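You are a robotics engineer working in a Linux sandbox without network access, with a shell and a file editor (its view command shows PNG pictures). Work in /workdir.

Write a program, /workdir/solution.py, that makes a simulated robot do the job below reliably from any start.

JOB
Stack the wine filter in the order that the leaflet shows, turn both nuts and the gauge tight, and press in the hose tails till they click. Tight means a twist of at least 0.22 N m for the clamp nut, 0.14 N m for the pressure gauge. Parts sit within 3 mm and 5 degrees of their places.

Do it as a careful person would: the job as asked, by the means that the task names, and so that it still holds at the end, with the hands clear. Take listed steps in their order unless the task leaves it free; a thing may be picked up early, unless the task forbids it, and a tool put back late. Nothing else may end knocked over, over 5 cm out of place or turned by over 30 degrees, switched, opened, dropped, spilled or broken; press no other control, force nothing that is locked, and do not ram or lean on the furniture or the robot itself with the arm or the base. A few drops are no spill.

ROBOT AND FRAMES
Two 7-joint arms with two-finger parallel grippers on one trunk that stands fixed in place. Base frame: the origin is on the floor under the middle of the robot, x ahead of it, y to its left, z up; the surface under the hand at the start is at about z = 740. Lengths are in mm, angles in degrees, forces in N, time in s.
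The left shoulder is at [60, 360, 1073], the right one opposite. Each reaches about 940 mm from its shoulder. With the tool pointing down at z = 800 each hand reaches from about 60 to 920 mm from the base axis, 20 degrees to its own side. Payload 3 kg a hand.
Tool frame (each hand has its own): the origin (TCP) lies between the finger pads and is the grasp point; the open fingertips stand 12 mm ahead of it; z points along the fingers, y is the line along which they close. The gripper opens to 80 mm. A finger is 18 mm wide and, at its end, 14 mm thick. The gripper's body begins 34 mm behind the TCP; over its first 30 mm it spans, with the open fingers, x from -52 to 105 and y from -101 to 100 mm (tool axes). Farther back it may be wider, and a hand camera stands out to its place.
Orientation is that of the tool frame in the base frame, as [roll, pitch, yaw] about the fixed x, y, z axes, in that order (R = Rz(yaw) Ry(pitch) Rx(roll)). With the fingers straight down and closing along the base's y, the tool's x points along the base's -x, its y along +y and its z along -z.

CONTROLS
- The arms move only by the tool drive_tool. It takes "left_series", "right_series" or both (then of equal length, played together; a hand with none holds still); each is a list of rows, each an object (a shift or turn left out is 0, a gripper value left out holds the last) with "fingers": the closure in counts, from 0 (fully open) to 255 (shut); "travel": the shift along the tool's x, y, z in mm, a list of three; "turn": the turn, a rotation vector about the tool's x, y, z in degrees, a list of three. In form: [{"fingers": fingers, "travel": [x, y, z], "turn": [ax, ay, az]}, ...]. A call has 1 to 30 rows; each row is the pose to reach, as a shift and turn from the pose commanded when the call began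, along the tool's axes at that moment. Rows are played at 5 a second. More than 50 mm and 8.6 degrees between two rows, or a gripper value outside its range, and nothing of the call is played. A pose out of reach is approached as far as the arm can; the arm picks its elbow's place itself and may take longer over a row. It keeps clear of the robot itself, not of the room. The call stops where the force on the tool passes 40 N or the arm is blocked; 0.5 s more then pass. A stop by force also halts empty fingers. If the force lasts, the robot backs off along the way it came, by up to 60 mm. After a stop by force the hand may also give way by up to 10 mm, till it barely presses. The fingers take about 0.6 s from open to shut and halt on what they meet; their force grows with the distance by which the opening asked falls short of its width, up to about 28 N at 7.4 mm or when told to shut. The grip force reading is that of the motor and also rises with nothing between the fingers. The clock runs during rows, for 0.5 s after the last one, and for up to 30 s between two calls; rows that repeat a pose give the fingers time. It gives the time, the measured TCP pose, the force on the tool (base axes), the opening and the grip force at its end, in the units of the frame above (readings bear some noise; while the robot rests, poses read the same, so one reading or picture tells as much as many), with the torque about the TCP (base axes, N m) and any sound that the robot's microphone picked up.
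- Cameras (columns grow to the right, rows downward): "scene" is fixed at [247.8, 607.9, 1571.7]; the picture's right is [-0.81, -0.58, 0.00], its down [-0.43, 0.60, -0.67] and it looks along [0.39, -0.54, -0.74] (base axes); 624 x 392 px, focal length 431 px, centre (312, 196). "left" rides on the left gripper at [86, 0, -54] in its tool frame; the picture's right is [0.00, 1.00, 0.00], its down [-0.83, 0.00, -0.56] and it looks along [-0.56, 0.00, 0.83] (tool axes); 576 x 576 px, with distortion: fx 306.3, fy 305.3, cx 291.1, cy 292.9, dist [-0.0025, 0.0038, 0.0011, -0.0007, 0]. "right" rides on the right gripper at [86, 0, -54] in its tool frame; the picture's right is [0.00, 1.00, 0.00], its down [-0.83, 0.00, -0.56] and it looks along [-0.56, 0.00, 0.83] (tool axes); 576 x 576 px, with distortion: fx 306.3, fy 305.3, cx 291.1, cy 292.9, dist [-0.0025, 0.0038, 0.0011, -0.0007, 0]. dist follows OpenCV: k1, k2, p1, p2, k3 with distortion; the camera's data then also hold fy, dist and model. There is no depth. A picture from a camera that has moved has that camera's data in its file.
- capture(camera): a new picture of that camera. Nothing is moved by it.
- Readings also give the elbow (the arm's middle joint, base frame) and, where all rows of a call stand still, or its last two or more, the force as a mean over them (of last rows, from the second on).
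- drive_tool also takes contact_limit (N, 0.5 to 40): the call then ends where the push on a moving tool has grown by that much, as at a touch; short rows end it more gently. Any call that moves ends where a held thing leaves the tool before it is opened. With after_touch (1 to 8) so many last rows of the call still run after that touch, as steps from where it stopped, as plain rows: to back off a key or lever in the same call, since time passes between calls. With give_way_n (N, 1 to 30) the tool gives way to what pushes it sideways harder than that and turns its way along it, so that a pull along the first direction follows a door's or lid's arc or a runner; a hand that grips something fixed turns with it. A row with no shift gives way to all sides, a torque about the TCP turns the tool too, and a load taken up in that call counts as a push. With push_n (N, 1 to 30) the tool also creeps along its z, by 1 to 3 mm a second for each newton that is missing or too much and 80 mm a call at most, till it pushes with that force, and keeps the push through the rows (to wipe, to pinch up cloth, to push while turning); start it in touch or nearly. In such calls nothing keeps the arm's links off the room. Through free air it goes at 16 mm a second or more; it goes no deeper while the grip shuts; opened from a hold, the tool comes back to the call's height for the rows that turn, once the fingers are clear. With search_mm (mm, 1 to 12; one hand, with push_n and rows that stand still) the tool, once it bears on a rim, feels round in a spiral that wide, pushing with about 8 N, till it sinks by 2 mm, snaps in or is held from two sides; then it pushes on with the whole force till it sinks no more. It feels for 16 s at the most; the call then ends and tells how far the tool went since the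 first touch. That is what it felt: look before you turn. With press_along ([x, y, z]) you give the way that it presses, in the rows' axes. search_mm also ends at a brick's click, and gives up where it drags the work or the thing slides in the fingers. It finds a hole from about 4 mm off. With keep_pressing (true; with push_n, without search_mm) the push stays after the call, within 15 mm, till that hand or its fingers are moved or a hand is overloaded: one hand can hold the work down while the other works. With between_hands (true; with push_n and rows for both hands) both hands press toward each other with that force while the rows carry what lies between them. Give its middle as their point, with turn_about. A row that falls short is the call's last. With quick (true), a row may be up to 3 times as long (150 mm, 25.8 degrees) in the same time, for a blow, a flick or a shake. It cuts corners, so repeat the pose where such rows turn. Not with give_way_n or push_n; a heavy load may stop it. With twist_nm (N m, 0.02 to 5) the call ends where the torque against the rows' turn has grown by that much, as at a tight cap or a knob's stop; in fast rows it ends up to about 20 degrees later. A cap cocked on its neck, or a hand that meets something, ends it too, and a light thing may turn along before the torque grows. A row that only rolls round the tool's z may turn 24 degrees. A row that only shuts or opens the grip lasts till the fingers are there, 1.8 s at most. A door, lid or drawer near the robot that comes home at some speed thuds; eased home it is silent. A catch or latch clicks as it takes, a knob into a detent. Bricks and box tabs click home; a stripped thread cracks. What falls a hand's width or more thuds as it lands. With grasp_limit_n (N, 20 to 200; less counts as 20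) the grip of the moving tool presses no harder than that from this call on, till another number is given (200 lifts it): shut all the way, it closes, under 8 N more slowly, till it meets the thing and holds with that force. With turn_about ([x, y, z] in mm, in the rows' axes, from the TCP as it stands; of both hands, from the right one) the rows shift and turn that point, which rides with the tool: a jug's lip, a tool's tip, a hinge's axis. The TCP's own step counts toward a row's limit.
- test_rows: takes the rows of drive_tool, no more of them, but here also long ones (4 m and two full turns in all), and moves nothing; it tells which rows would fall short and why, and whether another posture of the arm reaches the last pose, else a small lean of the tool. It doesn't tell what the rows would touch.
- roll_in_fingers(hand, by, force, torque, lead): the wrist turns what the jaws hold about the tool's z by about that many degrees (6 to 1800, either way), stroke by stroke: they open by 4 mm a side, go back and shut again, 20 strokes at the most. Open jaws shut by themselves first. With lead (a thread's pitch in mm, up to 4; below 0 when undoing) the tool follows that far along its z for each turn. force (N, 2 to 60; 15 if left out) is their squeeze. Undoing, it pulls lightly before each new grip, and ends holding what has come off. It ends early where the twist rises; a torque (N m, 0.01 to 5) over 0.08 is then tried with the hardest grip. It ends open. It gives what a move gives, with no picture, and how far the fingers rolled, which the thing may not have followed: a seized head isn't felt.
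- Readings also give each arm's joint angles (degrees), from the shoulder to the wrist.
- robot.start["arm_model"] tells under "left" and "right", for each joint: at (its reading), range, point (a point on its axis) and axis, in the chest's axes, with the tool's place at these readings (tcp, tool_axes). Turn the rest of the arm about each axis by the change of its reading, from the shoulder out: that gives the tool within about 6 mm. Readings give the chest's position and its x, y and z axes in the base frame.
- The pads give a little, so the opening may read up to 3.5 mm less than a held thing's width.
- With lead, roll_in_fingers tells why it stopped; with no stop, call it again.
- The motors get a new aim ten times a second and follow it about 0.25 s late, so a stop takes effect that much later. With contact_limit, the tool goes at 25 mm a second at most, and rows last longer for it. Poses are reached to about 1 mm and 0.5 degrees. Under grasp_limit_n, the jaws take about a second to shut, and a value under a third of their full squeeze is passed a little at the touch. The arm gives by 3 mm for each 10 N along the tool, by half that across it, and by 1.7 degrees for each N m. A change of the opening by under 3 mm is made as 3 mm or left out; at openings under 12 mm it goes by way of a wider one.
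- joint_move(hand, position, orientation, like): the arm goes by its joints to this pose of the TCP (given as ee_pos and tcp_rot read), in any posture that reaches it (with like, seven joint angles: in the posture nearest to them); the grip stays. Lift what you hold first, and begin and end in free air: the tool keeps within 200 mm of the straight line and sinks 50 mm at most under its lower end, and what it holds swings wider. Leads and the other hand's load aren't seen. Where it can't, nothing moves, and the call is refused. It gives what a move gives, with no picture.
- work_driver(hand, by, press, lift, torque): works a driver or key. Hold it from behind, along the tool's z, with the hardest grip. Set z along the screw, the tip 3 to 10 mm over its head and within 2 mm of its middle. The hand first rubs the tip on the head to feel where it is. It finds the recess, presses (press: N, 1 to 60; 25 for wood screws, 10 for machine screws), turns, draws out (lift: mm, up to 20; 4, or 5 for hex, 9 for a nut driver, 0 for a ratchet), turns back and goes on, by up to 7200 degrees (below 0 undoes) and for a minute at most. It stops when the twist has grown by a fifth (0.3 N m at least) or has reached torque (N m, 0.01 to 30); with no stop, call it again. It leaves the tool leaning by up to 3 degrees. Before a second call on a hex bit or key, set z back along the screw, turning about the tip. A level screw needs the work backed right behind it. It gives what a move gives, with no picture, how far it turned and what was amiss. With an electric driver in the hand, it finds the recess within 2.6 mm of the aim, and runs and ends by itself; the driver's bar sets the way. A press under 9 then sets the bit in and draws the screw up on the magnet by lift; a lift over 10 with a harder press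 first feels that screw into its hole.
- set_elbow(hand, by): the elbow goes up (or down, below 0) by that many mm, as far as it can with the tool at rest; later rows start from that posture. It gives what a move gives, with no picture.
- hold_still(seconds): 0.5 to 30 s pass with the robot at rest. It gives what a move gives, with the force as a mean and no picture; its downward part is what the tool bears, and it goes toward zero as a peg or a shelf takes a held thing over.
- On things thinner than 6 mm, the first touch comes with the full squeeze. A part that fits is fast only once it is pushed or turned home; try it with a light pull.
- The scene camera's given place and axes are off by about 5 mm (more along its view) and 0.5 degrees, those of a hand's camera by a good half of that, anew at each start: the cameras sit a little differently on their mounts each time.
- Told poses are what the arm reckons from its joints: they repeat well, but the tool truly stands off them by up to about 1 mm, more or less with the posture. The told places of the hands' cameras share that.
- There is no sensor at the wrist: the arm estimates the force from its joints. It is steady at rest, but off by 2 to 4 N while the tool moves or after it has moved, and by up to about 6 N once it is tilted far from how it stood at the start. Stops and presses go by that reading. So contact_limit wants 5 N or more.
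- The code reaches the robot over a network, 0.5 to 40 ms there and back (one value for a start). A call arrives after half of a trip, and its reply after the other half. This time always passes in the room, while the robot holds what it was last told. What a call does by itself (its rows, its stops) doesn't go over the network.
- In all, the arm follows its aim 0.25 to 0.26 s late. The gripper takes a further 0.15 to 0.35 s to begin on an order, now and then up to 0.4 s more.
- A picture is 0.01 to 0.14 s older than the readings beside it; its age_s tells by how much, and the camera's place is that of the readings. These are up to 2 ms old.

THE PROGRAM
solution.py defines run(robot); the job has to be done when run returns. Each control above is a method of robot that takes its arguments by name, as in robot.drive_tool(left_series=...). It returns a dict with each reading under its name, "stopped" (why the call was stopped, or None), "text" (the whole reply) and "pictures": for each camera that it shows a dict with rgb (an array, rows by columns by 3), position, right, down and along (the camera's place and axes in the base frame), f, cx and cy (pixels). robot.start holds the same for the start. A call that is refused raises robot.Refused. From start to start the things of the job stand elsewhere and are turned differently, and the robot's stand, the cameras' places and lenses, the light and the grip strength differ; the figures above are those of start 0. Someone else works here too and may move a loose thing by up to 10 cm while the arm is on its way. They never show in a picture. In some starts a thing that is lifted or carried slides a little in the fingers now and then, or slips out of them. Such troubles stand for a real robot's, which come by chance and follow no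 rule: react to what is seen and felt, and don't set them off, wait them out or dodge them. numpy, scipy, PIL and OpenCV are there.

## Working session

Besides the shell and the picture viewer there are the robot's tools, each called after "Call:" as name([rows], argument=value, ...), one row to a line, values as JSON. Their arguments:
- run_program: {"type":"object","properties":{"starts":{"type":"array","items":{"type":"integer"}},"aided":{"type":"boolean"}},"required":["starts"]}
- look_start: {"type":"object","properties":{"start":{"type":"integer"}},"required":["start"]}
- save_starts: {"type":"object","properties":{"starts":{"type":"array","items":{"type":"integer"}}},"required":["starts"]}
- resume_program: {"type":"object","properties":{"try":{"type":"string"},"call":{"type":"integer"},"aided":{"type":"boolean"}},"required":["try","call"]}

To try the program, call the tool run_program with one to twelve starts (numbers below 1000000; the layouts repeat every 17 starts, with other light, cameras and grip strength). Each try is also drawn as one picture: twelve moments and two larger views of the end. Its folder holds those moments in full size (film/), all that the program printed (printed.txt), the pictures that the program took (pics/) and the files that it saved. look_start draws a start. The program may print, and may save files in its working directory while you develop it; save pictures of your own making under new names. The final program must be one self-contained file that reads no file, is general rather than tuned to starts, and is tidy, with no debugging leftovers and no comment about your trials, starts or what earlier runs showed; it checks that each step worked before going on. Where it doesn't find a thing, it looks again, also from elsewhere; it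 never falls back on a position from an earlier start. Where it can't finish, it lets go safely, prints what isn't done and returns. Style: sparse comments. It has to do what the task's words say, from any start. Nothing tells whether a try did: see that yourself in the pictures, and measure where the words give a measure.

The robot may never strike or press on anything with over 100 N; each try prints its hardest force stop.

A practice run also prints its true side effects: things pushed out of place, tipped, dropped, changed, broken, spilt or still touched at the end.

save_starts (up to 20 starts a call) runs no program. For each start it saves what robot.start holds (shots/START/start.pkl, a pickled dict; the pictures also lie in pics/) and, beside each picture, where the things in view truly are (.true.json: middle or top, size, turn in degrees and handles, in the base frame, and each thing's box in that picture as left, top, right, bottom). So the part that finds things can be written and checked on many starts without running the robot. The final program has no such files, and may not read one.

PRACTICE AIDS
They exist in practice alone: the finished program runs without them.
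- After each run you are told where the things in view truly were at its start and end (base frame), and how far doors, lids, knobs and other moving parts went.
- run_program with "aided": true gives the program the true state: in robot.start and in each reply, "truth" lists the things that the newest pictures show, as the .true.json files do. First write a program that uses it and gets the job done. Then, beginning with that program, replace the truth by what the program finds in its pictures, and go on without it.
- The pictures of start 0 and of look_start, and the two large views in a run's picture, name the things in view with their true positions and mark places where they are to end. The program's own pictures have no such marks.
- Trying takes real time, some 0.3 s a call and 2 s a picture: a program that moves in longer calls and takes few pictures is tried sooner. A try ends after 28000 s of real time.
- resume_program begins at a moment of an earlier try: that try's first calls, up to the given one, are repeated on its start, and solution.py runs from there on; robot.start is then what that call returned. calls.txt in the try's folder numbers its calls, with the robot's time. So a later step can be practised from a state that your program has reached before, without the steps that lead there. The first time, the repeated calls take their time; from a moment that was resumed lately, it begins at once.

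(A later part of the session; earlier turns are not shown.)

```bash
cd /workdir; sed -n 1,340p src/f_job.py
```

```text
# ---------------------------------------------------------------- the robot at the table

ANY_YAW = np.arange(0, 360, 7.5)
SLIDES = sorted(lattice((0, -4, 4), [0], (0, 4, 8)), key=norm)


class Load:
    """A part in the fingers: its pose in the tool's frame and its width between the pads."""

    def __init__(self, arm, kind, held, width):
        self.arm, self.kind, self.held, self.width = arm, kind, held, width

    def tool_for(self, tool, T):
        """The tool pose nearest to the given one that brings the part to the pose T."""
        R = aligning((tool @ self.held)[:3, 2], T[:3, 2]) @ tool[:3, :3]
        if self.kind.family == "plate":
            R = turn(UP * wrap(heading(T[:3, 0]) - heading(R @ self.held[:3, 0]), 180)) @ R
        return pose(T[:3, 3] - R @ self.held[:3, 3], R)


class Worker:
    """Gets about, looks round, takes parts up and sets them down."""

    def __init__(self, robot):
        readings = dict(robot.start)
        self.arms = self.left, self.right = [Arm(robot, side, readings) for side in ("left", "right")]
        self.world, self.load, self.last_seen, self.searches = World(), None, None, []

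    def route(self, arm, start, goal):
        """Up, across and down."""
        if apart(start[:3, 3], goal[:3, 3]) < 12 and norm(turn_of(inv(start) @ goal)) < 12:
            return [goal]
        routes, obstacles = [], self.world.obstacles()
        for rise, back in ((0, 0), (0, 70), (70, 0), (70, 70), (0, 150), (70, 150)):
            over = [shifted(T, max(CRUISE + rise - T[2, 3], 0) * UP) for T in (start, goal)]
            poses = arm.sweep(*over)
            way_points = [over[0], *[shifted(poses[len(poses) // 2], (-back, 0, 0))] * (back > 0), over[1], goal]
            passed = [T for a, b in zip(way_points, way_points[1:-1]) for T in arm.sweep(a, b)]
            routes.append((sum(min(crowding(arm, T, 60, obstacles), 100) for T in passed[::2]), way_points))
            if routes[-1][0] < 1:
                break
        return min(routes, key=lambda route: route[0])[1]

    def park(self, arm):
        if apart(arm.T[:3, 3], arm.rest[:3, 3]) > 30:
            arm.move(*self.route(arm, arm.T, arm.rest))
        if arm.twisted:
            arm.untwist()

    def make_way(self, arm, *goals):
        """Parks the other arm, and gets this one into a posture from which it can follow a way through the goals."""
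        self.park(self.arms[arm is self.left])
        if arm.twisted and not self.load and apart(arm.T[:3, 3], goals[0][:3, 3]) > 100:
            self.park(arm)
        for again in (False, True):
            way_points = [arm.T]
            for goal in goals:
                way_points += self.route(arm, way_points[-1], goal)
            if len(way_points) == 2 or arm.can_reach(*way_points[1:]):
                return True
            if not again:
                self.park(arm)
                arm.untwist()
        arm.shunned += goals
        return False

    def travel(self, arm, goal, opening=None, wait=2):
        if self.make_way(arm, goal):
            arm.move(*self.route(arm, arm.T, goal), opening=opening, wait=wait)
        if not arm.is_at(goal):
            arm.shunned.append(goal)
            raise Setback(f"the {arm.side} arm fell short")

    def viewpoint(self, arm, point, distance, yaw, tilt):
        """The cost and the pose of a view, with about this yaw and tilt, that has a point well in the picture."""
        options = []
        for more_yaw, more_tilt, farther in lattice(np.arange(-180, 180, 15), (0, -15, -30, 15), (0, 60)):
            R = upright(yaw + more_yaw, tilt + more_tilt)
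            T = pose(point - R @ carry(MOUNT, unit(np.array([0, -0.15, 1])) * (distance + farther)), R)
            options.append((arm.strain(T) + arm.distaste(T) + abs(more_yaw) / 6 + abs(more_tilt) / 3 + farther / 8, T))
        obstacles = self.world.obstacles()
        return cheapest(options, lambda T: crowding(arm, shifted(T, -20 * UP), 80, obstacles))

    def look_at(self, point, distance, yaw, tilt):
        options = [(*self.viewpoint(arm, point, distance, yaw, tilt), arm) for arm in self.arms]
        _, T, arm = min(options, key=lambda option: option[0] + apart(option[2].T[:3, 3], point) / 60)
        if T is None:
            raise Setback("there is no place to look from")
        self.travel(arm, T, 80, wait=3)
        return arm.look()

    def survey(self, yaw=0.0, spots=((490, 440), (750, 440), (730, 150), (490, 140))):
        views = []
        for arm in (self.right, self.left):
            for x, y in spots:
                T = pose((x, y * arm.sign + 30 * (1 + arm.sign), 1060), upright(yaw * arm.sign, 12 * (x < 600)))
                self.park(self.arms[arm is self.left])
                arm.move(*self.route(arm, arm.T, T), opening=80, wait=2)
                views.append(arm.look())
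            spots = spots[::-1]
        return views

    def get_bearings(self):
        world = self.world
        views = self.survey()
        for arm in self.arms:
            arm.camera.balance([view for view in views if view.camera is arm.camera])
        for yaw in (None, -50, 50):
            views += [] if yaw is None else self.survey(yaw)
            for view in views:
                view.classify()
            world.find_leaflet(views)
            if world.find_base(views):
                break
        else:
            raise Setback("the filter's base isn't to be seen")
        for arm in self.arms:
            self.calibrate(arm)
        world.find_tray(views)
        world.observe(views)
        show_world(world, views)  #D

    def calibrate(self, arm):
        """Finds how the camera sits on the tool from pictures of the base taken from several sides."""
        views, point, arm.camera.mount = [], carry(self.world.base, (-20, 0, 35)), MOUNT
        for yaw, tilt in ((90, -20), (45, 15), (0, -35), (-45, 15), (-90, -20)):
            T = self.viewpoint(arm, point, 250, heading(point - arm.shoulder) + yaw * arm.sign, tilt)[1]
            if T is not None and self.make_way(arm, T):
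                arm.move(*self.route(arm, arm.T, T), wait=3)
                views.append(arm.look())
        base = flat((*self.world.base[:2, 3], TABLE), heading(self.world.base[:3, 0]))
        rows = [np.c_[np.diag([0.1, 0.1, 3, 0.3, 0.3, 0.3]), np.zeros(6)]]
        for view in views:
            T, met = first_good((measure([view], BASE, shifted(base, d), (5, 5, 4, 0.3, 0.3, 1.5), reaches=(9, 6, 4, 3, 2, 1.5))
                                 for d in sorted(lattice((0, -6, 6), (0, -6, 6), (0, -5, 5)), key=norm)), lambda fit: fit[1][0], 0.6)
            rows.append(met[0] * np.c_[np.eye(3), -view.tool[:3, :3], T[:3, 3] - base[:3, 3]])
        rough = np.linalg.lstsq(np.vstack(rows)[:, :6], np.vstack(rows)[:, 6], rcond=None)[0]
        base, mount = shifted(base, rough[:3] * (1, 1, 0)), shifted(MOUNT, rough[3:])

        def place(x):
            return [inv(nudged(view.tool, x[12 + 6 * i:]) @ nudged(mount, x[6:])) @ nudged(base, x) for i, view in enumerate(views)]

        spread = (6, 6, 0.3, 0.05, 0.05, 2) + (3, 3, 3, 0.4, 0.4, 0.4) + (0.3, 0.3, 0.3, 0.05, 0.05, 0.05) * len(views)
        x, met = fit_edges([(view, BASE, ()) for view in views], place, spread, (7, 5, 4, 3, 3, 2, 1.5, 1.5, 1.2))
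        arm.camera.mount, self.world.base = nudged(mount, x[6:]), nudged(base, x)
        note("calibrated", arm.side, arm.camera.mount[:3, 3] - MOUNT[:3, 3], turn_of(arm.camera.mount @ inv(MOUNT)), "base", self.world.base, np.array(met))  #D
        for view in views: show(view, [(BASE, self.world.base)], "cal")  #D
        if min(met) < 0.4:
            raise Setback("the views of the filter's base don't agree")

    def refit_base(self, view, blockers):
        """Measures the base again, if the view shows enough of it."""
        world = self.world
        for again in (False, True):
            start, camera = flat(world.base[:3, 3], heading(world.base[:3, 0])), inv(view.T)
            sight = (view, BASE, world.filter_parts()[1:] + blockers)
            in_sight = view.visible_edges(BASE, start, sight[2])[:, 6].sum()
            if in_sight < 50:
                note("  base not in sight", in_sight)  #D
                return
            x, met = fit_edges([sight], lambda x: [camera @ nudged(start, x)], (2, 2, 0.6, 0.12, 0.12, 0.7), (7, 5, 3, 2, 1.5, 1.5))
            note("  base", nudged(start, x), "moved", x[:3], np.array(met), in_sight)  #D
            if met[0] > 0.4:
                world.base = nudged(start, x)
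                return
            view.classify()
            if again or not world.find_base([view]):
                raise Setback("the filter's base isn't where it was")

    def take_in(self, views):
        for view in views:
            self.world.prepare(view)
        self.world.find_tray(views)
        self.world.observe(views)
        show_world(self.world, views)  #D

    def look_round(self, near, yaws=(-50, 50)):
        point = np.r_[np.clip(near[:2], (300, -650), (820, 650)), TABLE]
        return [self.look_at(point, 330, yaw, 15) for yaw in yaws]

    def renew_searches(self):
        self.searches = 2 * [self.survey, lambda: self.look_round(self.world.base[:3, 3], (-110, 0, 110)),
                             lambda: self.survey(-50), lambda: self.survey(50),
                             lambda: self.survey(0, ((330, 130), (300, 420), (420, 720), (680, 700)))]

    def seek(self, kind):
        """Looks for a part near where it was last, and then all over the table."""
        while not any(thing.kind is kind for thing in self.world.loose):
            near, self.last_seen = self.last_seen, None
            if near is None and not self.searches:
                raise Impasse(f"the {kind.name} is nowhere to be seen")
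            self.take_in(self.searches.pop(0)() if near is None else self.look_round(near))

    def size_up(self, thing, views):
        """A loose part as two views show it, laid flat on what is under it if it's nearly so; None if it's gone."""
        kind = thing.kind
        blockers = [(shape, T) for shape, T in self.world.obstacles() if shape is not TRAY and apart(T[:3, 3], thing.middle) < 200]
        T, met = measure(views, kind.shape, thing.T, (3, 3, 3, 6, 6, 5), blockers, (7, 5, 3, 2, 1.5, 1.5))
        note("  sized", kind.name, carry(T, kind.shape.middle), "slope", between(T[:3, 2], UP), np.array(met))  #D
        level = self.world.settled(kind, T, 5)
        if level is not T:
            T, met = measure(views, kind.shape, level, (2, 2, 0.25, 0.15, 0.15, 3), blockers, (4, 3, 2, 1.5))
        note("  laid", carry(T, kind.shape.middle), np.array(met))  #D
        show(views[-1], [(kind.shape, T)], "pick")  #D
        return Thing(kind, T) if met[-1] > 0.35 else None

    def take(self, grip):
        """Looks at a part once more, and grips or shoves it."""
        world, arm, kind, away = self.world, grip.arm, grip.thing.kind, grip.away
        self.travel(arm, shifted(grip.T, STAND_OFF * away), grip.opening)
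        views = [arm.look()]
        world.observe(views)
        thing = min(world.loose + [Thing(kind, pose())], key=lambda t: apart(t.middle, grip.thing.middle) + 99 * (t.kind is not kind))
        if kind.name == "spacer" and thing.T[:3, 2] @ grip.thing.T[:3, 2] < 0:
            thing.T = kind.end_for_end(thing.T)
        if apart(thing.middle, grip.thing.middle) > 12 or between(thing.T[:3, 2], grip.thing.T[:3, 2]) > 30:
            raise Setback(f"the {kind.name} isn't where it was")
        grip.aim(thing)
        if crowding(arm, grip.T, grip.opening - 4, world.obstacles(thing)) == np.inf:
            raise Setback(f"something is in the way of the {kind.name}")
        arm.way_out = arm.T
        arm.move(shifted(grip.T, 42 * away), opening=grip.opening, wait=2)
        views.append(arm.look())
        world.loose.remove(thing)
        thing = self.size_up(thing, views)
        if thing is None:
            raise Setback(f"the {kind.name} has moved")
        grip.aim(thing)

        def depth():
            return (arm.T[:3, 3] - grip.T[:3, 3]) @ away

        arm.move(shifted(grip.T, 24 * away), wait=1)
        if grip.gap < 7 or kind.family == "disc":
            arm.shift(0.7 * (grip.T[:3, 3] - arm.T[:3, 3]) + 0.5 * depth() * away, wait=1)
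        if arm.lower(depth(), 8, slow_last=3, up=away) and depth() > 2.5:
            arm.shunned.append(grip.T)
            raise Setback(f"the fingers met something over the {kind.name}")
        if grip.shove is None:
            self.close_on(grip, thing)
        else:
            arm.drive(arm.path(shifted(arm.T, grip.shove)), contact_limit=8)
            arm.way_out = shifted(arm.T, STAND_OFF * away)
        if away is not UP or not self.load:
            arm.move(arm.way_out, wait=2)
        arm.way_out = None
        if not self.load:
            self.take_in([arm.look()])

    def close_on(self, grip, thing):
        arm, kind = grip.arm, thing.kind
        held = grip.held(arm.T, thing.T)
        if grip.skew or grip.aside:
            arm.grip(grip.width, slowly=True)
        arm.grip(grip.width - 4 if kind.family == "disc" else 0)
        if abs(arm.opening - grip.width + 1) > (1.8 if kind.family == "disc" else 3.5):
            arm.grip(grip.opening)
            arm.shunned.append(grip.T)
            raise Setback(f"the fingers missed the {kind.name}")
        self.load = Load(arm, kind, held, grip.width)
        self.renew_searches()

    def check_load(self, view):
        """Measures the part in the fingers, where it may have slid or turned; false if it isn't seen there."""
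        load, kind = self.load, self.load.kind

        def fit(held, spread=(2, 0.4, 1.2, 0.7, 2.5, 2.5), reaches=(8, 6, 4, 3, 2, 1.5)):
            T, met = measure([view], kind.shape, view.tool @ held, spread, (), reaches, view.tool)
            return met[0], inv(view.tool) @ T

        met, held = fit(load.held, (1, 0.4, 0.8, 0.5, 1.2, 1.5), (4, 3, 2, 1.5))
        number = met  #D
        if met < 0.7:
            turns = [(0, 0, 0)] + [(0, 0, yaw) for yaw in (-5, 5)] * (kind.family == "plate")
            turns += [(0, tip, 0) for tip in (-9, 9, -18, 18)] * int(met < 0.4)
            starts = [nudged(load.held, np.r_[slide, twist], np.zeros(3)) for twist in turns for slide in SLIDES]
            moved = first_good(map(fit, starts), lambda fit: fit[0], 0.72)
            met, held = moved if moved[0] > met + 0.09 else (met, held)
        note("  in hand", held[:3, 3] - load.held[:3, 3], turn_of(held @ inv(load.held)), met, number)  #D
        show(view, [(load.kind.shape, view.tool @ held), (BASE, self.world.base)], "hover", self.world.filter_parts()[1:])  #D
        if met < (0.18 if kind.name == "white disc" else 0.3):
            return False
        load.held = held
        return True

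    def let_go(self):
        load, self.load = self.load, None
        load.arm.grip(load.width + 8)

    def stopovers(self, kind):
        """Slopes and poses in which to let a part go at the freest spot in front of the robot. One that is to be
        turned over may be let go a little short of lying, and tips the rest of the way."""
        spots = lattice(np.arange(400, 601, 40), np.arange(-360, 361, 40), [TABLE])
        spot = max(spots, key=lambda p: min(self.world.room(p), 110) - 0.12 * apart(p, (480, 0)))
        return [(slope, kind.resting(spot, slope, yaw)) for slope in kind.rests + [99, 108] * (180 in kind.rests)
                for yaw in (range(0, 180, 30) if kind.family == "plate" else range(0, 360, 45) if slope % 180 else [0])]

    def table_goal(self, kind, T):
        return Goal(T, 30, (0, 180) if kind.family == "plate" else ANY_YAW, 62, self.world.obstacles())

    def set_down(self, tool, T):
        """Lays the part that is held on the table."""
        load, arm = self.load, self.load.arm
        self.travel(arm, shifted(tool, 35 * UP), wait=3)
        if self.check_load(arm.look()):
            tool = load.tool_for(tool, T)
            arm.move(shifted(tool, 12 * UP), wait=1)
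        arm.lower(min(arm.T[2, 3] - tool[2, 3] + 3, arm.lowest - TABLE - 1.5), 7, slow_last=15)
        self.let_go()
        self.world.loose.append(Thing(load.kind, self.world.settled(load.kind, T, 20), 0.5))
        arm.shift(50 * UP)

    def put_aside(self):
        load = self.load
        options = [(abs(slope - load.kind.rests[0]) / 2, *self.table_goal(load.kind, T).placing(load.arm, load.held, load.width), T)
                   for slope, T in self.stopovers(load.kind)]
        *_, tool, T = min(options, key=lambda option: sum(option[:2]))
        self.set_down(pose(T[:3, 3] + 20 * UP, load.arm.T[:3, :3]) if tool is None else tool, T)


# ---------------------------------------------------------------- the job

LEAFLET_ORDER = ("white disc", "blue plate", "white disc", "yellow plate", "black disc", "blue plate", "brown disc",
                 "yellow plate", "brown disc", "head plate", "spacer", "spacer", "nut", "nut", "gauge", "red tail", "green tail")
TWISTS, THREAD_PITCH = {"nut": 0.32, "gauge": 0.24}, 1.3
SECOND_GUESSES = ((0, 0, 0), (0, 0, 0), (0.9, 0, 0), (-0.9, 0, 0), (0, 0.9, 0), (0, -0.9, 0))


class Seat:
    """The next part's place in the base's frame, and the heights over that at which it first meets the filter and
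    to which a light push brings it."""

    def __init__(self, world, kind):
        level, family = world.level(), kind.family
        head, rod = level - PITCH, ROD_SPAN * (-1) ** world.count(family)
        place, mouth, self.rest = {
            "disc": ((0, 0, level - RECESS), level + 7, 0.0),
            "plate": ((0, 0, level), ROD_TOP, 0.0),
            "spacer": ((0, rod, head + HEAD), ROD_TOP, 0.0),
            "nut": ((0, rod, head + HEAD + SPACER), ROD_TOP, 7.7),
```

```bash
cd /workdir; sed -n 340,680p src/f_job.py; cat src/z_dev.py; cat dev/x_plate.py dev/cases.py dev/t3.py dev/rv.py
```

```text
            "nut": ((0, rod, head + HEAD + SPACER), ROD_TOP, 7.7),
            "gauge": ((0, 0, head + BOSS - 7.9), head + BOSS, 4.2),
            "tail": ((*PORTS.get(kind.name, (0, 0)), PORT_TOP - SPIGOT), PORT_TOP, 5.0)}[family]
        self.T, self.lead_in = flat(place, 90), mouth - place[2]
        self.handled = self.released = self.made_fast = False
        self.twists_left = 12


class Job(Worker):
    def __init__(self, robot):
        super().__init__(robot)
        self.kind = self.seat = None
        self.outlooks = itertools.cycle((0, 60, -60, 30, -30))

    def goal(self):
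        family, seat = self.kind.family, self.seat
        yaws, slant = ((0, 180), 21) if family == "plate" else (ANY_YAW, 11 if family == "disc" else 62)
        rest = {"disc": 11.5, "tail": 2.0}.get(family, seat.rest)
        obstacles = [(shape, T) for shape, T in self.world.obstacles() if shape is not self.kind.shape or apart(T[:3, 3], self.world.base[:3, 3]) > 80]
        return Goal(shifted(self.world.base @ seat.T, rest * UP), seat.lead_in - rest + 14, yaws, slant, obstacles)

    def plan(self, things):
        """The best grip, the tool's pose at its goal, and the stopover if the part has to go by way of the table."""
        world, kind, goal = self.world, self.kind, self.goal()
        choices = [grip for thing in things for grip in grips(world, self.arms, thing, world.obstacles(thing))]
        best = (*goal.plan(choices), None)
        if best[0] > 45:
            choices += [grip for thing in things for grip in grips(world, self.arms, thing, world.obstacles(thing), rough=True)]
            obstacles = [(shape, T) for shape, T in world.obstacles() if shape is not kind.shape]
            options = [(goal.plan(grips(world, self.arms, Thing(kind, world.settled(kind, T, 20)), obstacles), 150)[0]
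                        + (10 if slope in kind.rests else slope - 70), T) for slope, T in self.stopovers(kind)]
            for second, T in sorted(options, key=lambda option: option[0]):
                first, grip, tool = self.table_goal(kind, T).plan(choices, best[0] - second)
                if grip:
                    best = (first + second, grip, tool, T)
        if best[0] > 100:
            best = min([best] + [self.plan_shove(thing, side) for thing in things if thing.points and kind.family != "plate"
                                 for side in (-90, 90)], key=lambda option: option[0])
        note("PLAN", kind.name, best[0], *((best[1].arm.side, best[1].T, {k: round(float(v), 1) for k, v in vars(best[1]).items() if k in ("width", "lift", "gap", "skew", "short", "aside", "opening")}, best[1].away, best[1].shove, best[2]) if best[1] else (things[0].T,)), "stopover", best[3])  #D
        return best[1:]

    def plan_shove(self, thing, side):
        world, shove = self.world, 55 * way(thing.heading + side)
        moved, obstacles = Thing(thing.kind, shifted(thing.T, shove)), world.obstacles(thing)
        if min(shape.distance(carry(inv(T) @ moved.T, thing.kind.shape.points) + 3 * UP).min() for shape, T in obstacles) < 1:
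            return (np.inf,)
        first, grip = easiest(shoves(world, self.arms, thing, obstacles, shove))
        second = easiest([grip for rough in (False, True) for grip in grips(world, self.arms, moved, obstacles, rough)], 100)[0]
        return 30 + first + second + apart(moved.middle, (480, 0)) / 20, grip, grip and shifted(grip.T, shove), None

    def fetch(self):
        """Takes up the next part; returns the tool's pose at its goal."""
        world, kind = self.world, self.kind
        for _ in range(5):
            self.seek(kind)
            things = [thing for thing in world.loose if thing.kind is kind]
            things = [thing for thing in things if apart(thing.middle, world.base[:3, 3]) < 80] or things
            grip, tool, stopover = self.plan(things)
            self.last_seen = (grip.thing if grip else things[0]).middle
            if grip is None:
                world.loose.remove(things[0])
                raise Setback(f"there is no way to get at the {kind.name}")
            if self.make_way(grip.arm, grip.T, shifted(tool, 30 * UP)):
                self.take(grip)
            if self.load:
                self.seat.handled, self.seat.released = True, False
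                if stopover is None:
                    return tool
                self.set_down(tool, stopover)
        raise Setback(f"the arms can't reach the {kind.name}")

    def aim(self, tool):
        """Measures the part in the fingers and the base in one picture; returns the tool's pose at the seat."""
        world, load = self.world, self.load
        view, before = load.arm.look(), world.base
        if not self.check_load(view):
            raise Setback(f"the {load.kind.name} isn't in the fingers as it should be")
        self.refit_base(view, [(load.kind.shape, view.tool @ load.held)])
        tool = load.tool_for(world.base @ inv(before) @ tool, world.base @ self.seat.T)
        goal = self.goal()
        if crowding(load.arm, shifted(load.tool_for(tool, goal.T), 2.5 * UP), load.width, world.obstacles()) == np.inf:
            tool = goal.placing(load.arm, load.held, load.width)[1]
            if tool is None:
                raise Setback(f"the {load.kind.name} can't be put on in this grip")
        return load.tool_for(tool, world.base @ self.seat.T)

    def insert(self, tool):
        """Lowers the part that is held onto the filter; returns the tool's pose at the seat."""
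        load, seat = self.load, self.seat
        arm, family = load.arm, load.kind.family

        def height():
            return arm.T[2, 3] - tool[2, 3]

        self.travel(arm, shifted(tool, (CRUISE - tool[2, 3]) * UP))
        tool = self.aim(tool)
        for guess in SECOND_GUESSES:
            for _ in range(3):
                self.travel(arm, shifted(tool, (seat.lead_in + 14) * UP), wait=3)
                tool = self.aim(tool)
                if norm(turn_of(inv(tool) @ arm.T)) < 6 and apart(tool[:3, 3], arm.T[:3, 3]) < 8:
                    break
            guess = guess + inject(self)  #D
            arm.home_in(shifted(tool, (seat.lead_in + 2) * UP + guess), load.held[:3, 3])
            note("  over", arm.T[:3, 3] - tool[:3, 3] - seat.lead_in * UP, turn_of(arm.T @ inv(tool)))  #D
            if family == "disc":
                self.skim(arm)
                return tool
            arm.lower(height() - seat.rest + 2.5, 7, slow_first=height() - seat.lead_in + 3)
            note("  down", arm.T[:3, 3] - tool[:3, 3], turn_of(arm.T @ inv(tool)))  #D
            if family != "plate" and height() > seat.lead_in - 2.5:
                arm.drive([arm.T] * 2, push_n=8, search_mm=2.5, press_along=(-arm.T[2, :3]).tolist())
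                note("  searched", arm.T[:3, 3] - tool[:3, 3], turn_of(arm.T @ inv(tool)))  #D
            if height() > seat.rest + 2:
                arm.lower(height() - seat.rest + 2.5, 13, slow_first=5)
                note("  pushed", arm.T[:3, 3] - tool[:3, 3], turn_of(arm.T @ inv(tool)))  #D
            if height() < max(seat.rest + 2.5, seat.lead_in - 7):
                return tool
        raise Setback(f"the {load.kind.name} won't go on")

    def press(self, arm, depth):
        """Pushes down, harder and harder, till a click is heard."""
        floor = arm.T[2, 3] - depth
        for limit in (22, 28, 33):
            if "snap" not in arm.heard and "click" not in arm.heard:
                arm.lower(arm.T[2, 3] - floor + limit / 5, limit, slow_last=99)
        return "snap" in arm.heard or "click" in arm.heard

    def skim(self, arm):
        """Brings the fingertips down to just over the stack."""
        if arm.lower(arm.lowest - TABLE - self.world.level() - 2.4, 7):
            arm.shift(1.5 * UP)

    def sweep_in(self, arm):
        """Narrows the fingertips just over the plate, which sweeps in a disc that hangs on the rim of the recess;
        false if they meet the disc from both sides."""
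        arm.grip(self.kind.width - 4)
        clear = arm.opening < self.kind.width - 2.7
        arm.grip(self.kind.width + 8)
        return clear

    def put_on(self):
        """Fetches the next part and lets it go on its seat; returns the arm."""
        tool = self.fetch()
        arm, seat, family = self.load.arm, self.seat, self.kind.family
        arm.heard = ""
        tool = self.insert(tool)
        seat.made_fast = self.press(arm, arm.T[2, 3] - tool[2, 3]) if family == "tail" else family in ("plate", "spacer")
        self.let_go()
        seat.released = True
        if family == "disc":
            seat.made_fast = self.sweep_in(arm)
        arm.move(shifted(arm.T, max(TABLE + ROD_TOP + 35 - arm.T[2, 3], 50) * UP), wait=3)
        return arm

    def inspect(self, view):
        """The next part's pose over its seat, if the view shows it there."""
        world, kind, seat = self.world, self.kind, self.seat
        self.refit_base(view, [(kind.shape, world.base @ seat.T)])
        view.classify()
        place, parts, fits = world.base @ seat.T, world.filter_parts(), []
        for z in (0, seat.rest, *np.arange(seat.rest + 4, seat.lead_in, 4)):
            T, met = measure([view], kind.shape, shifted(place, z * UP), (0.7, 0.7, 2, 2, 2, 1), [(RODS, world.base)] + parts[1:])
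            fits.append((met[0] * min(view.likeness(kind, T, spill_weight=0)[0][0] / 0.5, 1), len(fits), T))
            if len(fits) > 1 and max(fits)[0] > 0.5:
                break
        met, _, T = max(fits)
        through = view.shows_through(kind.shape, T, parts)
        note("  placed", kind.name, (inv(place) @ T)[:3, 3], turn_of(inv(place) @ T), np.array([fit[0] for fit in fits[:4]]), met, "through", through, view.likeness(kind, T, spill_weight=0)[0])  #D
        show(view, [(kind.shape, T)], "placed")  #D
        probe_next(self, view)  #D
        if kind.family == "disc":
            return np.eye(4) if met > 0.3 and through < 0.4 else None
        return inv(place) @ T if met > (0.22 if seat.released else 0.35) + through / 4 else None

    def find_on_seat(self, arm=None):
        """Looks from several sides, if need be, till the next part is seen where it should be by now."""
        seat, sightings = self.seat, []
        for number in range(3 if seat.released else 2):
            if number == 0 and arm and between(arm.T[:3, 2], -UP) < 25:
                view = arm.look()
            else:
                view = self.look_at((self.world.base @ seat.T)[:3, 3], 190, next(self.outlooks), -10)
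            found = self.inspect(view)
            sightings += [] if found is None else [found]
            if found is not None and self.is_down(found, 0 if seat.made_fast else seat.rest):
                return found
        return min(sightings, key=lambda T: T[2, 3], default=None)

    @staticmethod
    def is_down(found, height=0.0):
        return apart(found[:3, 3], (0, 0)) < 2.5 and found[2, 3] < height + 2.2 and between(found[:3, 2], UP) < 4

    def over_seat(self, height, opening, unlike=None):
        """Brings the handier hand, upright, over the seat; if asked, turned well away from a given yaw."""
        point, obstacles = carry(self.world.base @ self.seat.T, (0, 0, height)), self.world.obstacles()
        yaws = [yaw for yaw in ANY_YAW if unlike is None or abs(wrap(yaw - unlike, 180)) > 50]
        options = [(arm.strain(T) + arm.distaste(T) + 2 * T[0, 0] + apart(arm.T[:3, 3], point) / 150, (arm, T))
                   for arm in self.arms for T in (pose(point, upright(yaw)) for yaw in yaws)]
        best = cheapest(options, lambda item: crowding(*item, opening, obstacles))[1]
        if best is None:
            raise Setback(f"no hand can get over the {self.kind.name}")
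        arm, T = best
        self.travel(arm, shifted(T, 45 * UP), opening, wait=3)
        self.refit_base(arm.look(), [(self.kind.shape, self.world.base @ self.seat.T)])
        return arm

    def centre_on(self, arm, height):
        arm.home_in(pose(carry(self.world.base @ self.seat.T, (0, 0, height)), upright(lean_and_yaw(arm.T)[1])))

    def seat_disc(self):
        yaw = None
        for _ in range(3):
            arm = self.over_seat(RECESS + 15, 66, yaw)
            self.centre_on(arm, RECESS + 19)
            self.skim(arm)
            clear, yaw = self.sweep_in(arm), lean_and_yaw(arm.T)[1]
            arm.move(shifted(arm.T, 45 * UP), wait=3)
            if clear:
                break
        return arm, clear

    def seat_tail(self, height):
        """Pushes on the tail's top with the shut fingers. One that is down already doesn't click again."""
        top = self.kind.shape.hi[2] + 12
        arm = self.over_seat(top, 0)
        self.centre_on(arm, top + height + 3)
        arm.heard = ""
        clicked = self.press(arm, height + 3)
        arm.shift(50 * UP)
        return None, clicked or height < 1.5

    def screw(self, height):
        """Turns a nut or the gauge down till two tries running have ended at the twist; one that binds too high
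        up is backed off and begun again."""
        kind, seat = self.kind, self.seat
        arm, stops, start = self.over_seat(kind.grip + height, kind.width + 16), 0, height
        while stops < 2 and seat.twists_left:
            seat.twists_left -= 1
            self.centre_on(arm, kind.grip + np.clip(height, 0.5, seat.rest + 2))
            by = 150 if stops else 1440
            if stops and height > 3:
                by = -90 - 360 * (start - height) / THREAD_PITCH
            reply = arm.call("roll_in_fingers", hand=arm.side, by=by, lead=np.sign(by) * THREAD_PITCH,
                             **({"torque": TWISTS[kind.family]} if by > 0 else {}))
            height = start if by < 0 else height - THREAD_PITCH * reply["fingers rolled"] / 360
            stops = stops + 1 if by > 0 and "rose to the torque" in (reply["stopped"] or "") else 0
            if arm.opening < kind.width + 4:
                arm.grip(kind.width + 16)
        arm.move(shifted(arm.T, 45 * UP), wait=3)
        if stops < 2:
            raise Impasse(f"the {kind.name} doesn't come tight")
        return arm, True

    def fit(self):
        """One try at putting the next part on and making it fast."""
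        world, kind, seat = self.world, self.kind, self.seat
        family = kind.family
        found = self.find_on_seat() if seat.handled else None
        if found is None:
            found = self.find_on_seat(self.put_on())
        if found is None:
            raise Setback(f"the {kind.name} isn't on the filter")
        world.loose = [thing for thing in world.loose if apart(thing.middle, (world.base @ seat.T)[:3, 3]) > 12]
        if not seat.made_fast and self.is_down(found, seat.rest + 2):
            height = max(found[2, 3], 0)
            arm, seat.made_fast = (self.screw(height) if family in TWISTS else self.seat_tail(height) if family == "tail"
                                   else self.seat_disc() if family == "disc" else (None, True))
            if not seat.made_fast:
                raise Setback(f"the {kind.name} doesn't go home")
            seat.released, found = True, self.find_on_seat(arm)
        if found is None or not self.is_down(found):
            seat.made_fast = False
            if found is not None and not (family in TWISTS and self.is_down(found, seat.rest + 2)):
                seat.handled = False
                world.loose.append(Thing(kind, world.base @ seat.T @ found, 0.9))
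            raise Setback(f"the {kind.name} isn't down in its place")
        world.built.append(Thing(kind, seat.T))

    def free_hands(self):
        """Lifts the hands clear, lays aside what is held, and looks for what has slipped out."""
        for arm in self.arms:
            if arm.way_out is not None:
                poses, arm.way_out = arm.path(arm.way_out), None
                arm.drive(poses)
            if arm.T[2, 3] < CRUISE - 10:
                arm.drive(arm.path(shifted(arm.T, (CRUISE - arm.T[2, 3]) * UP)))
        if self.load and self.load.arm.opening < self.load.width - 3:
            self.last_seen, self.load = self.load.arm.T[:3, 3], None
            self.take_in(self.look_round(self.last_seen))
        if self.load:
            self.put_aside()

    def persist(self, step, tries):
        for _ in range(tries):
            try:
                self.free_hands()
                return step()
            except Setback as setback:
                print(f"Setback: {setback}.")
                note("SETBACK", setback)  #D
        raise Impasse("there were too many setbacks")

    def turn_to(self, kind):
        self.kind, self.seat, self.last_seen = kind, Seat(self.world, kind), None
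        self.left.shunned, self.right.shunned = [], []
        self.renew_searches()

    def assemble(self):
        if not resume(self):  #D
            self.persist(self.get_bearings, 3)  #D
        for name in LEAFLET_ORDER[len(self.world.built):]:  #D
        #F self.persist(self.get_bearings, 3)
        #F for name in LEAFLET_ORDER:
            checkpoint(self)  #D
            self.turn_to(KINDS[name])
            self.persist(self.fit, 12)
            if name == "nut" and self.world.count("nut") == 2:
                # The second nut squeezes the stack, which may ease the first.
                self.turn_to(self.kind)
                self.persist(lambda: self.screw(0.0), 3)


def run(robot):
    job = Job(robot)
    try:
        job.assemble()
    except Exception as reason:
        print(f"Giving up: {reason}.")
        import traceback; print("" if isinstance(reason, Impasse) else traceback.format_exc()[-700:])  #D
    try:
        job.persist(lambda: [job.park(arm) for arm in job.arms], 3)
    except Impasse:
        print("The hands couldn't be parked.")
    undone = LEAFLET_ORDER[len(job.world.built):]
    print("Not done: " + ", ".join(undone) if undone else "The filter is assembled.")




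# dev helpers
import pickle, os, time as _time
from PIL import Image
np.set_printoptions(precision=2, suppress=True, linewidth=200)
_N = dict(calls=0, shots=0, t=0)
_log = open("log.txt", "w", buffering=1) if not os.path.exists("src") else None


def _fmt(x):
    if isinstance(x, np.ndarray) and x.shape == (4, 4):
        if x[2, 2] < 0:
            lean, yaw = lean_and_yaw(x)
            return f"{x[:3, 3]}y{yaw:.1f}l{lean[:2]}"
        return f"{x[:3, 3]}r{turn_of(x)}"
    if isinstance(x, (float, np.floating)): return f"{x:.2f}"
    if isinstance(x, tuple): return "(" + " ".join(map(_fmt, x)) + ")"
    return str(x)


def note(*a):
    print(f"[{_N['calls']}|{_N['t']:.0f}]", *map(_fmt, a), file=_log)


def trace(arm, control, arguments, reply):
    _N['calls'] += 1; _N['t'] = reply.get('time', _N['t'])
    if control in ("capture",): return
    how = {k: v for k, v in arguments.items() if not k.endswith("series") and k != "hand"}
    rows = arguments.get(arm.side + "_series", [{}])
    extra = {k: v for k, v in reply.items() if not k.startswith(('left_', 'right_', 'chest', 'text', 'pict', 'time', 'truth', 'stopped', 'stops so', 'left j', 'right j'))}
    note("    .", arm.side[0], control[:5], len(rows), rows[0].get("fingers", ""), how or "", arm.T, "F", np.array(arm.read("contact_force")), np.array(arm.read("torque")),
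         "w", arm.opening, arm.read("finger_force"), "q", np.round(arm.read("joint angles")).astype(int), (reply.get("stopped") or "")[:200], extra or "")


def show(view, items, tag, blockers=(), size=480):
    uvs = []
    for i, (shape, T) in enumerate(items):
        uvs.append(view.project(carry(T, view.visible_edges(shape, T, list(blockers) + list(items[:i]))[:, :3])))
    uv = np.vstack(uvs + [view.project(carry(items[0][1], items[0][0].middle))[None]])
    c = (uv.min(0) + uv.max(0)) / 2; s = size / ((uv.max(0) - uv.min(0)).max() + 40)
    M = np.array([[-s, 0, size / 2 + s * c[0]], [0, -s, size / 2 + s * c[1]]])
    im = cv2.warpAffine((255 * (view.rgb / 255.) ** 0.8).astype(np.uint8), M, (size, size), flags=cv2.INTER_CUBIC)
    for k, u in enumerate(uvs):
        for q in u @ M[:, :2].T + M[:, 2]:
            cv2.circle(im, (int(q[0] * 16), int(q[1] * 16)), 12, [(255, 0, 255), (0, 255, 255), (255, 255, 0)][k % 3], -1, cv2.LINE_AA, 4)
    cv2.putText(im, f"{_N['calls']} {tag}", (4, 16), 0, 0.55, (255, 0, 0), 2)
    _N['shots'] += 1
    Image.fromarray(im).save(f"v{_N['shots']:03d}_{_N['calls']}_{tag}.jpg", quality=88)


def show_world(world, views):
    note("world: leaflet", world.leaflet, "tray", world.tray)
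    for t in world.loose: note("   ", t.kind.name, t.middle, round(between(t.T[:3, 2], UP)), t.merit)


def checkpoint(job, **more):
    w = job.world
    state = dict(base=w.base, tray=w.tray, leaflet=w.leaflet, loose=[(t.kind.name, t.T, t.merit) for t in w.loose], built=[(t.kind.name, t.T, t.merit) for t in w.built],
                 cams=[(a.camera.mount, a.camera.table) for a in job.arms], calls=_N['calls'], more=more)
    pickle.dump(state, open(f"state_{_N['calls']}.pkl", "wb"))
    note("checkpoint", _N['calls'], len(w.built))


def resume(job):
    if job.left.robot.start["time"] < 1: return False
    s = pickle.load(open("/workdir/resume.pkl", "rb")); w = job.world
    w.base, w.tray, w.leaflet = s['base'], s['tray'], s['leaflet']
    w.loose, w.built = ([Thing(KINDS[n], T, m) for n, T, m in s[k]] for k in ('loose', 'built'))
    for a, (m, t) in zip(job.arms, s['cams']): a.camera.mount, a.camera.table = m, t
    _N['calls'] = s['calls']; job.more = s['more']
    return True


def inject(job):
    return np.zeros(3)



def probe_next(job, view):
    w = job.world; n = len(w.built) + 1
    if n >= len(LEAFLET_ORDER) or job.kind.family in TWISTS and False: return
    w.built.append(Thing(job.kind, job.seat.T))
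    kind = KINDS[LEAFLET_ORDER[n]]; seat = Seat(w, kind); place = w.base @ seat.T; parts = w.filter_parts(); fits = []
    if view.inside(view.project(place[:3, 3]), 60):
        for z in (0, seat.rest, *np.arange(seat.rest + 4, seat.lead_in, 4)):
            T, met = measure([view], kind.shape, shifted(place, z * UP), (0.7, 0.7, 2, 2, 2, 1), [(RODS, w.base)] + parts[1:])
            fits.append((met[0] * min(view.likeness(kind, T, spill_weight=0)[0][0] / 0.5, 1), len(fits), T))
        met, _, T = max(fits)
        note("  absent", kind.name, met, "through", view.shows_through(kind.shape, T, parts), view.likeness(kind, T, spill_weight=0)[0])
    w.built.pop()


_insert, _trace = Job.insert, trace
def _dropping(self, tool):
    if not hasattr(self, "rng"): self.rng = np.random.default_rng(int(abs(self.world.base[:2, 3]).sum() * 1000))
    rng, arm = self.rng, self.load.arm
    if not getattr(self.seat, "tested", False):
        self.seat.tested = True
        if rng.random() < {"disc": 0.15, "plate": 0.8}.get(self.kind.family, 0.0):
            u = 0.0 if rng.random() < 0.45 else 0.2 + rng.random() * 0.35
            p = arm.T[:3, 3] * (1 - u) + tool[:3, 3] * u; p[2] = rng.uniform(875, 955) if u == 0 else CRUISE
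            arm.move(shifted(arm.T, (p[2] - arm.T[2, 3]) * UP))
            arm.move(pose(p, turn(np.r_[rng.normal(0, 3, 2), 0]) @ arm.T[:3, :3]))
            arm.grip(self.load.width + 5); arm.grip(0)
            note("DROPPED", self.kind.name, arm.T)
            raise Setback(f"test drop of the {self.kind.name}")
    return _insert(self, tool)
Job.insert = _dropping
def trace(*a):
    _trace(*a)
    if _N['calls'] in (620,): raise RuntimeError("too many calls")
LEAFLET_ORDER = LEAFLET_ORDER[:10]
from rv import *
CASES={ '031_start207':('blue plate',(677,275,747),199,217),'031_start208':('black disc',(647,-55,754),171,230),'031_start212':('head plate',(500,131,763),351,460),
 '032_start214':('yellow plate',(701,58,747),None,None),'032_start216':('blue plate',(711,359,769),None,None),'032_start217':('blue plate',(614,322,747),None,None),
 '032_start218':('blue plate',(654,314,758),None,None),'032_start223':('white disc',(613,-76,752),None,None)}
def caps(r): return [int(l.split()[0]) for l in open(r.d+'/calls.txt') if 'capture' in l]
def views_of(name,n=5,far=1e9):
    kind,p,a,b=CASES[name]; r=Run(name); p=np.array(p,float); cs=caps(r)
    cs=[c for c in cs if a<=c<=b] if a else cs[::-1]
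    res=[]
    for c in cs:
        v=r.view(c)
        if v.inside(v.project(p),50) and v.project(p)[1]<430 and not any(norm(v.tool[:3,3]-o.tool[:3,3])<15 for _,o in res): res.append((c,v))
        if len(res)==n or (not a and cs.index(c)>60): break
    return r,KINDS[kind],p,res
def zoom(v,p,size=300,span=240,items=(),txt=''):
    uv=v.project(p); s=size/(v.scale(p)*span); M=np.array([[-s,0,size/2+s*uv[0]],[0,-s,size/2+s*uv[1]]]); im=cv2.warpAffine(v.rgb,M,(size,size),flags=cv2.INTER_CUBIC)
    for sh,T in items:
        for q in v.project(carry(T,v.visible_edges(sh,T,[])[:,:3]))@M[:,:2].T+M[:,2]: cv2.circle(im,(int(q[0]*16),int(q[1]*16)),10,(255,0,255),-1,cv2.LINE_AA,4)
    cv2.putText(im,txt,(4,16),0,0.5,(255,0,0),2); return im
if __name__=='__main__':
    ims=[]
    for name in list(CASES)[3:]:
        r,K,p,vs=views_of(name); row=[zoom(v,p,340,txt=f'{name[-3:]} {c}') for c,v in vs]; ims+=row+[np.zeros((340,340,3),np.uint8)]*(5-len(row))
    out(ims,5)
from rv import *
import time,_s
_s._log=sys.stdout
class R: start={}
r=Run('030_start179')
for calls in ([453,456],[535],[537]):
    w=r.world(calls[0]); w.observe([r.view(c) for c in calls])
    print(calls,[(t.middle.round(1),round(between(t.T[:3,2],UP)),round(t.merit,2)) for t in w.loose if t.kind.name=='nut'])
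r=Run('030_start157'); w=r.world(590); j=Job(R); j.world=w
w.loose=[t for t in w.loose if t.kind.name!='gauge']; w.observe([r.view(588)])
j.turn_to(KINDS['gauge']); th=[t for t in w.loose if t.kind is j.kind]
t0=time.time(); g,tool,stop=j.plan(th); print(time.time()-t0, g.spot, g.held(g.T,g.thing.T).round(2))
w.loose=[t for t in w.loose if t.kind is not j.kind]
j.plan([Thing(j.kind,w.settled(j.kind,stop,20))])
import sys,re,glob,json,pickle; sys.path.insert(0,'/workdir/dev')
from S import *
from PIL import Image
class Run:
    def __init__(s,name):
        s.d=glob.glob(f'/workdir/runs/{name}*')[0]; s.log=open(s.d+'/log.txt').read().splitlines()
        s.states={int(re.search(r'state_(\d+)',f).group(1)):f for f in glob.glob(s.d+'/state_*.pkl')}
    def state(s,call):
        k=max([c for c in s.states if c<=call] or [min(s.states)]); return pickle.load(open(s.states[k],'rb'))
    def world(s,call):
        st=s.state(call); w=World(); w.base,w.tray,w.leaflet=st['base'],st['tray'],st['leaflet']
        w.loose,w.built=([Thing(KINDS[n],T,m) for n,T,m in st[k]] for k in ('loose','built')); return w
    def view(s,call):
        caps=[int(l.split()[0]) for l in open(s.d+'/calls.txt') if 'capture' in l]
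        f=sorted((f for f in glob.glob(f'{s.d}/pics/*.png') if '/000_' not in f),key=lambda f:int(f.split('/')[-1].split('_')[0]))[caps.index(call)]; side=f[:-4].split('_')[-1]; p=json.load(open(f[:-4]+'.json')); p['rgb']=np.array(Image.open(f).convert('RGB'))
        for l in s.log:
            m=re.match(r'\[(\d+)\|\d+\]     \. (.) .*?\[([-\d. ]+)\]y([-\d.]+)l\[([-\d. ]+)\].* w ([-\d.]+)',l)
            if m and int(m.group(1))<=call and m.group(2)==side[0]: last=m
        tool=pose(np.array(last.group(3).split(),float),turn(np.r_[np.array(last.group(5).split(),float),0])@upright(float(last.group(4))))
        c=Camera(); c.mount,c.table=s.state(call)['cams'][side=='right']
        return View(p,tool,float(last.group(6)),c)
def crop(view,items,size=600,blockers=()):
    uvs=[view.project(carry(T,view.visible_edges(sh,T,list(blockers))[:,:3])) for sh,T in items]
    uv=np.vstack(uvs); c=(uv.min(0)+uv.max(0))/2; k=size/((uv.max(0)-uv.min(0)).max()+30)
    M=np.array([[-k,0,size/2+k*c[0]],[0,-k,size/2+k*c[1]]]); im=cv2.warpAffine((255*(view.rgb/255.)**0.7).astype(np.uint8),M,(size,size),flags=cv2.INTER_CUBIC)
    for i,u in enumerate(uvs):
        for q in u@M[:,:2].T+M[:,2]: cv2.circle(im,(int(q[0]*16),int(q[1]*16)),16,[(255,0,255),(0,255,255),(255,255,0)][i%3],-1,cv2.LINE_AA,4)
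    return im
def out(ims,cols=3,name='a'):
    ims=list(ims); ims+= [np.zeros_like(ims[0])]*(-len(ims)%cols)
    Image.fromarray(np.vstack([np.hstack(ims[i:i+cols]) for i in range(0,len(ims),cols)])).save(f'/workdir/view/{name}.png')
```

```bash
cd /workdir; cat dev/S.py dev/lg.sh dev/lr.sh; for r in 031_start207 031_start208 031_start212 032_start218 032_start219 032_start223; do echo == $r; grep -E "DROPPED|SETBACK" runs/$r*/log.txt | cut -c1-130 | tail -7; done; grep -n "sized yellow" runs/032_start219*/log.txt | cut -c1-150
```

```text
import glob,sys,types
src=''.join(open(f).read() for f in sorted(glob.glob('/workdir/src/[a-z]_*.py')))
open('/workdir/dev/_s.py','w').write(src)
from _s import *; import _s
np.set_printoptions(precision=2,suppress=True,linewidth=170)
#!/bin/bash
# lg.sh run [all]
f=$(ls -d /workdir/runs/$1*|head -1)/log.txt
if [ -z "$2" ]; then grep -v '     \. ' $f | cut -c1-220; else sed -e 's/ q \[[^]]*\]//' -e 's/; the commanded pose.*got//' -e 's/stopped in row \([0-9]*\) ([a-z]* hand): the force on the tool changed by as much as was asked/TOUCH \1/' -e 's/\] \[[^]]*\] w/] w/' $f | cut -c1-250; fi
#!/bin/bash
# lr.sh run from to
f=$(ls -d /workdir/runs/$1*|head -1)/log.txt
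awk -F'[][|]' -v a=$2 -v b=$3 '$2>=a && $2<=b' $f | sed -e 's/; the commanded pose.*measured one//' -e 's/(the readings.*stop)//' -e 's/stopped in row \([0-9]*\) ([a-z]* hand): the force on the tool changed by as much as was asked/TOUCH \1/' -e 's/\] \[[^]]*\] w/] w/' -e 's/  */ /g' -e 's/{}//' | cut -c1-${4:-200} | head -60
== 031_start207
[498|643] SETBACK the brown disc doesn't go home
[538|688] SETBACK the brown disc doesn't go home
[572|729] SETBACK the brown disc doesn't go home
[614|774] SETBACK the brown disc doesn't go home
[657|822] SETBACK the brown disc doesn't go home
[696|870] SETBACK the brown disc doesn't go home
[735|914] SETBACK the brown disc doesn't go home
== 031_start208
[231|358] SETBACK there is no way to get at the black disc
[243|382] SETBACK there is no way to get at the black disc
[255|407] SETBACK there is no way to get at the black disc
[267|430] SETBACK there is no way to get at the black disc
[279|453] SETBACK there is no way to get at the black disc
[291|475] SETBACK there is no way to get at the black disc
[303|499] SETBACK there is no way to get at the black disc
== 031_start212
[90|151] SETBACK the left arm was stopped: stopped in row 4 (left hand): the held thing left the tool; the commanded pose is now t
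[162|240] SETBACK the yellow plate has moved
[350|487] DROPPED head plate [534.3 140.7 955.7]y91.2l[ 1.85 -2.66]
[350|487] SETBACK test drop of the head plate
[457|736] SETBACK the head plate has moved
[560|972] SETBACK the head plate has moved
== 032_start218
[246|393] SETBACK there is no way to get at the blue plate
[252|409] SETBACK there is no way to get at the blue plate
[258|426] SETBACK there is no way to get at the blue plate
[264|442] SETBACK there is no way to get at the blue plate
[270|458] SETBACK there is no way to get at the blue plate
[276|475] SETBACK there is no way to get at the blue plate
[282|491] SETBACK there is no way to get at the blue plate
== 032_start219
[348|546] DROPPED black disc [ 551.  -205.2  940.2]y-119.9l[ 7.27 -1.2 ]
[348|546] SETBACK test drop of the black disc
[424|647] SETBACK the black disc doesn't go home
[468|699] SETBACK the black disc doesn't go home
[514|748] SETBACK the black disc doesn't go home
[556|797] SETBACK the black disc doesn't go home
[594|839] SETBACK the black disc doesn't go home
== 032_start223
[189|329] SETBACK there is no way to get at the white disc
[195|345] SETBACK there is no way to get at the white disc
[201|361] SETBACK there is no way to get at the white disc
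[207|376] SETBACK there is no way to get at the white disc
[213|393] SETBACK there is no way to get at the white disc
[219|408] SETBACK there is no way to get at the white disc
[225|425] SETBACK there is no way to get at the white disc
408:[289|444]   sized yellow plate [413.42 299.64 747.15] slope 0.42 [0.9  0.82]
455:[316|493]   sized yellow plate [453.32 265.23 747.01] slope 0.57 [0.46 0.46]
```

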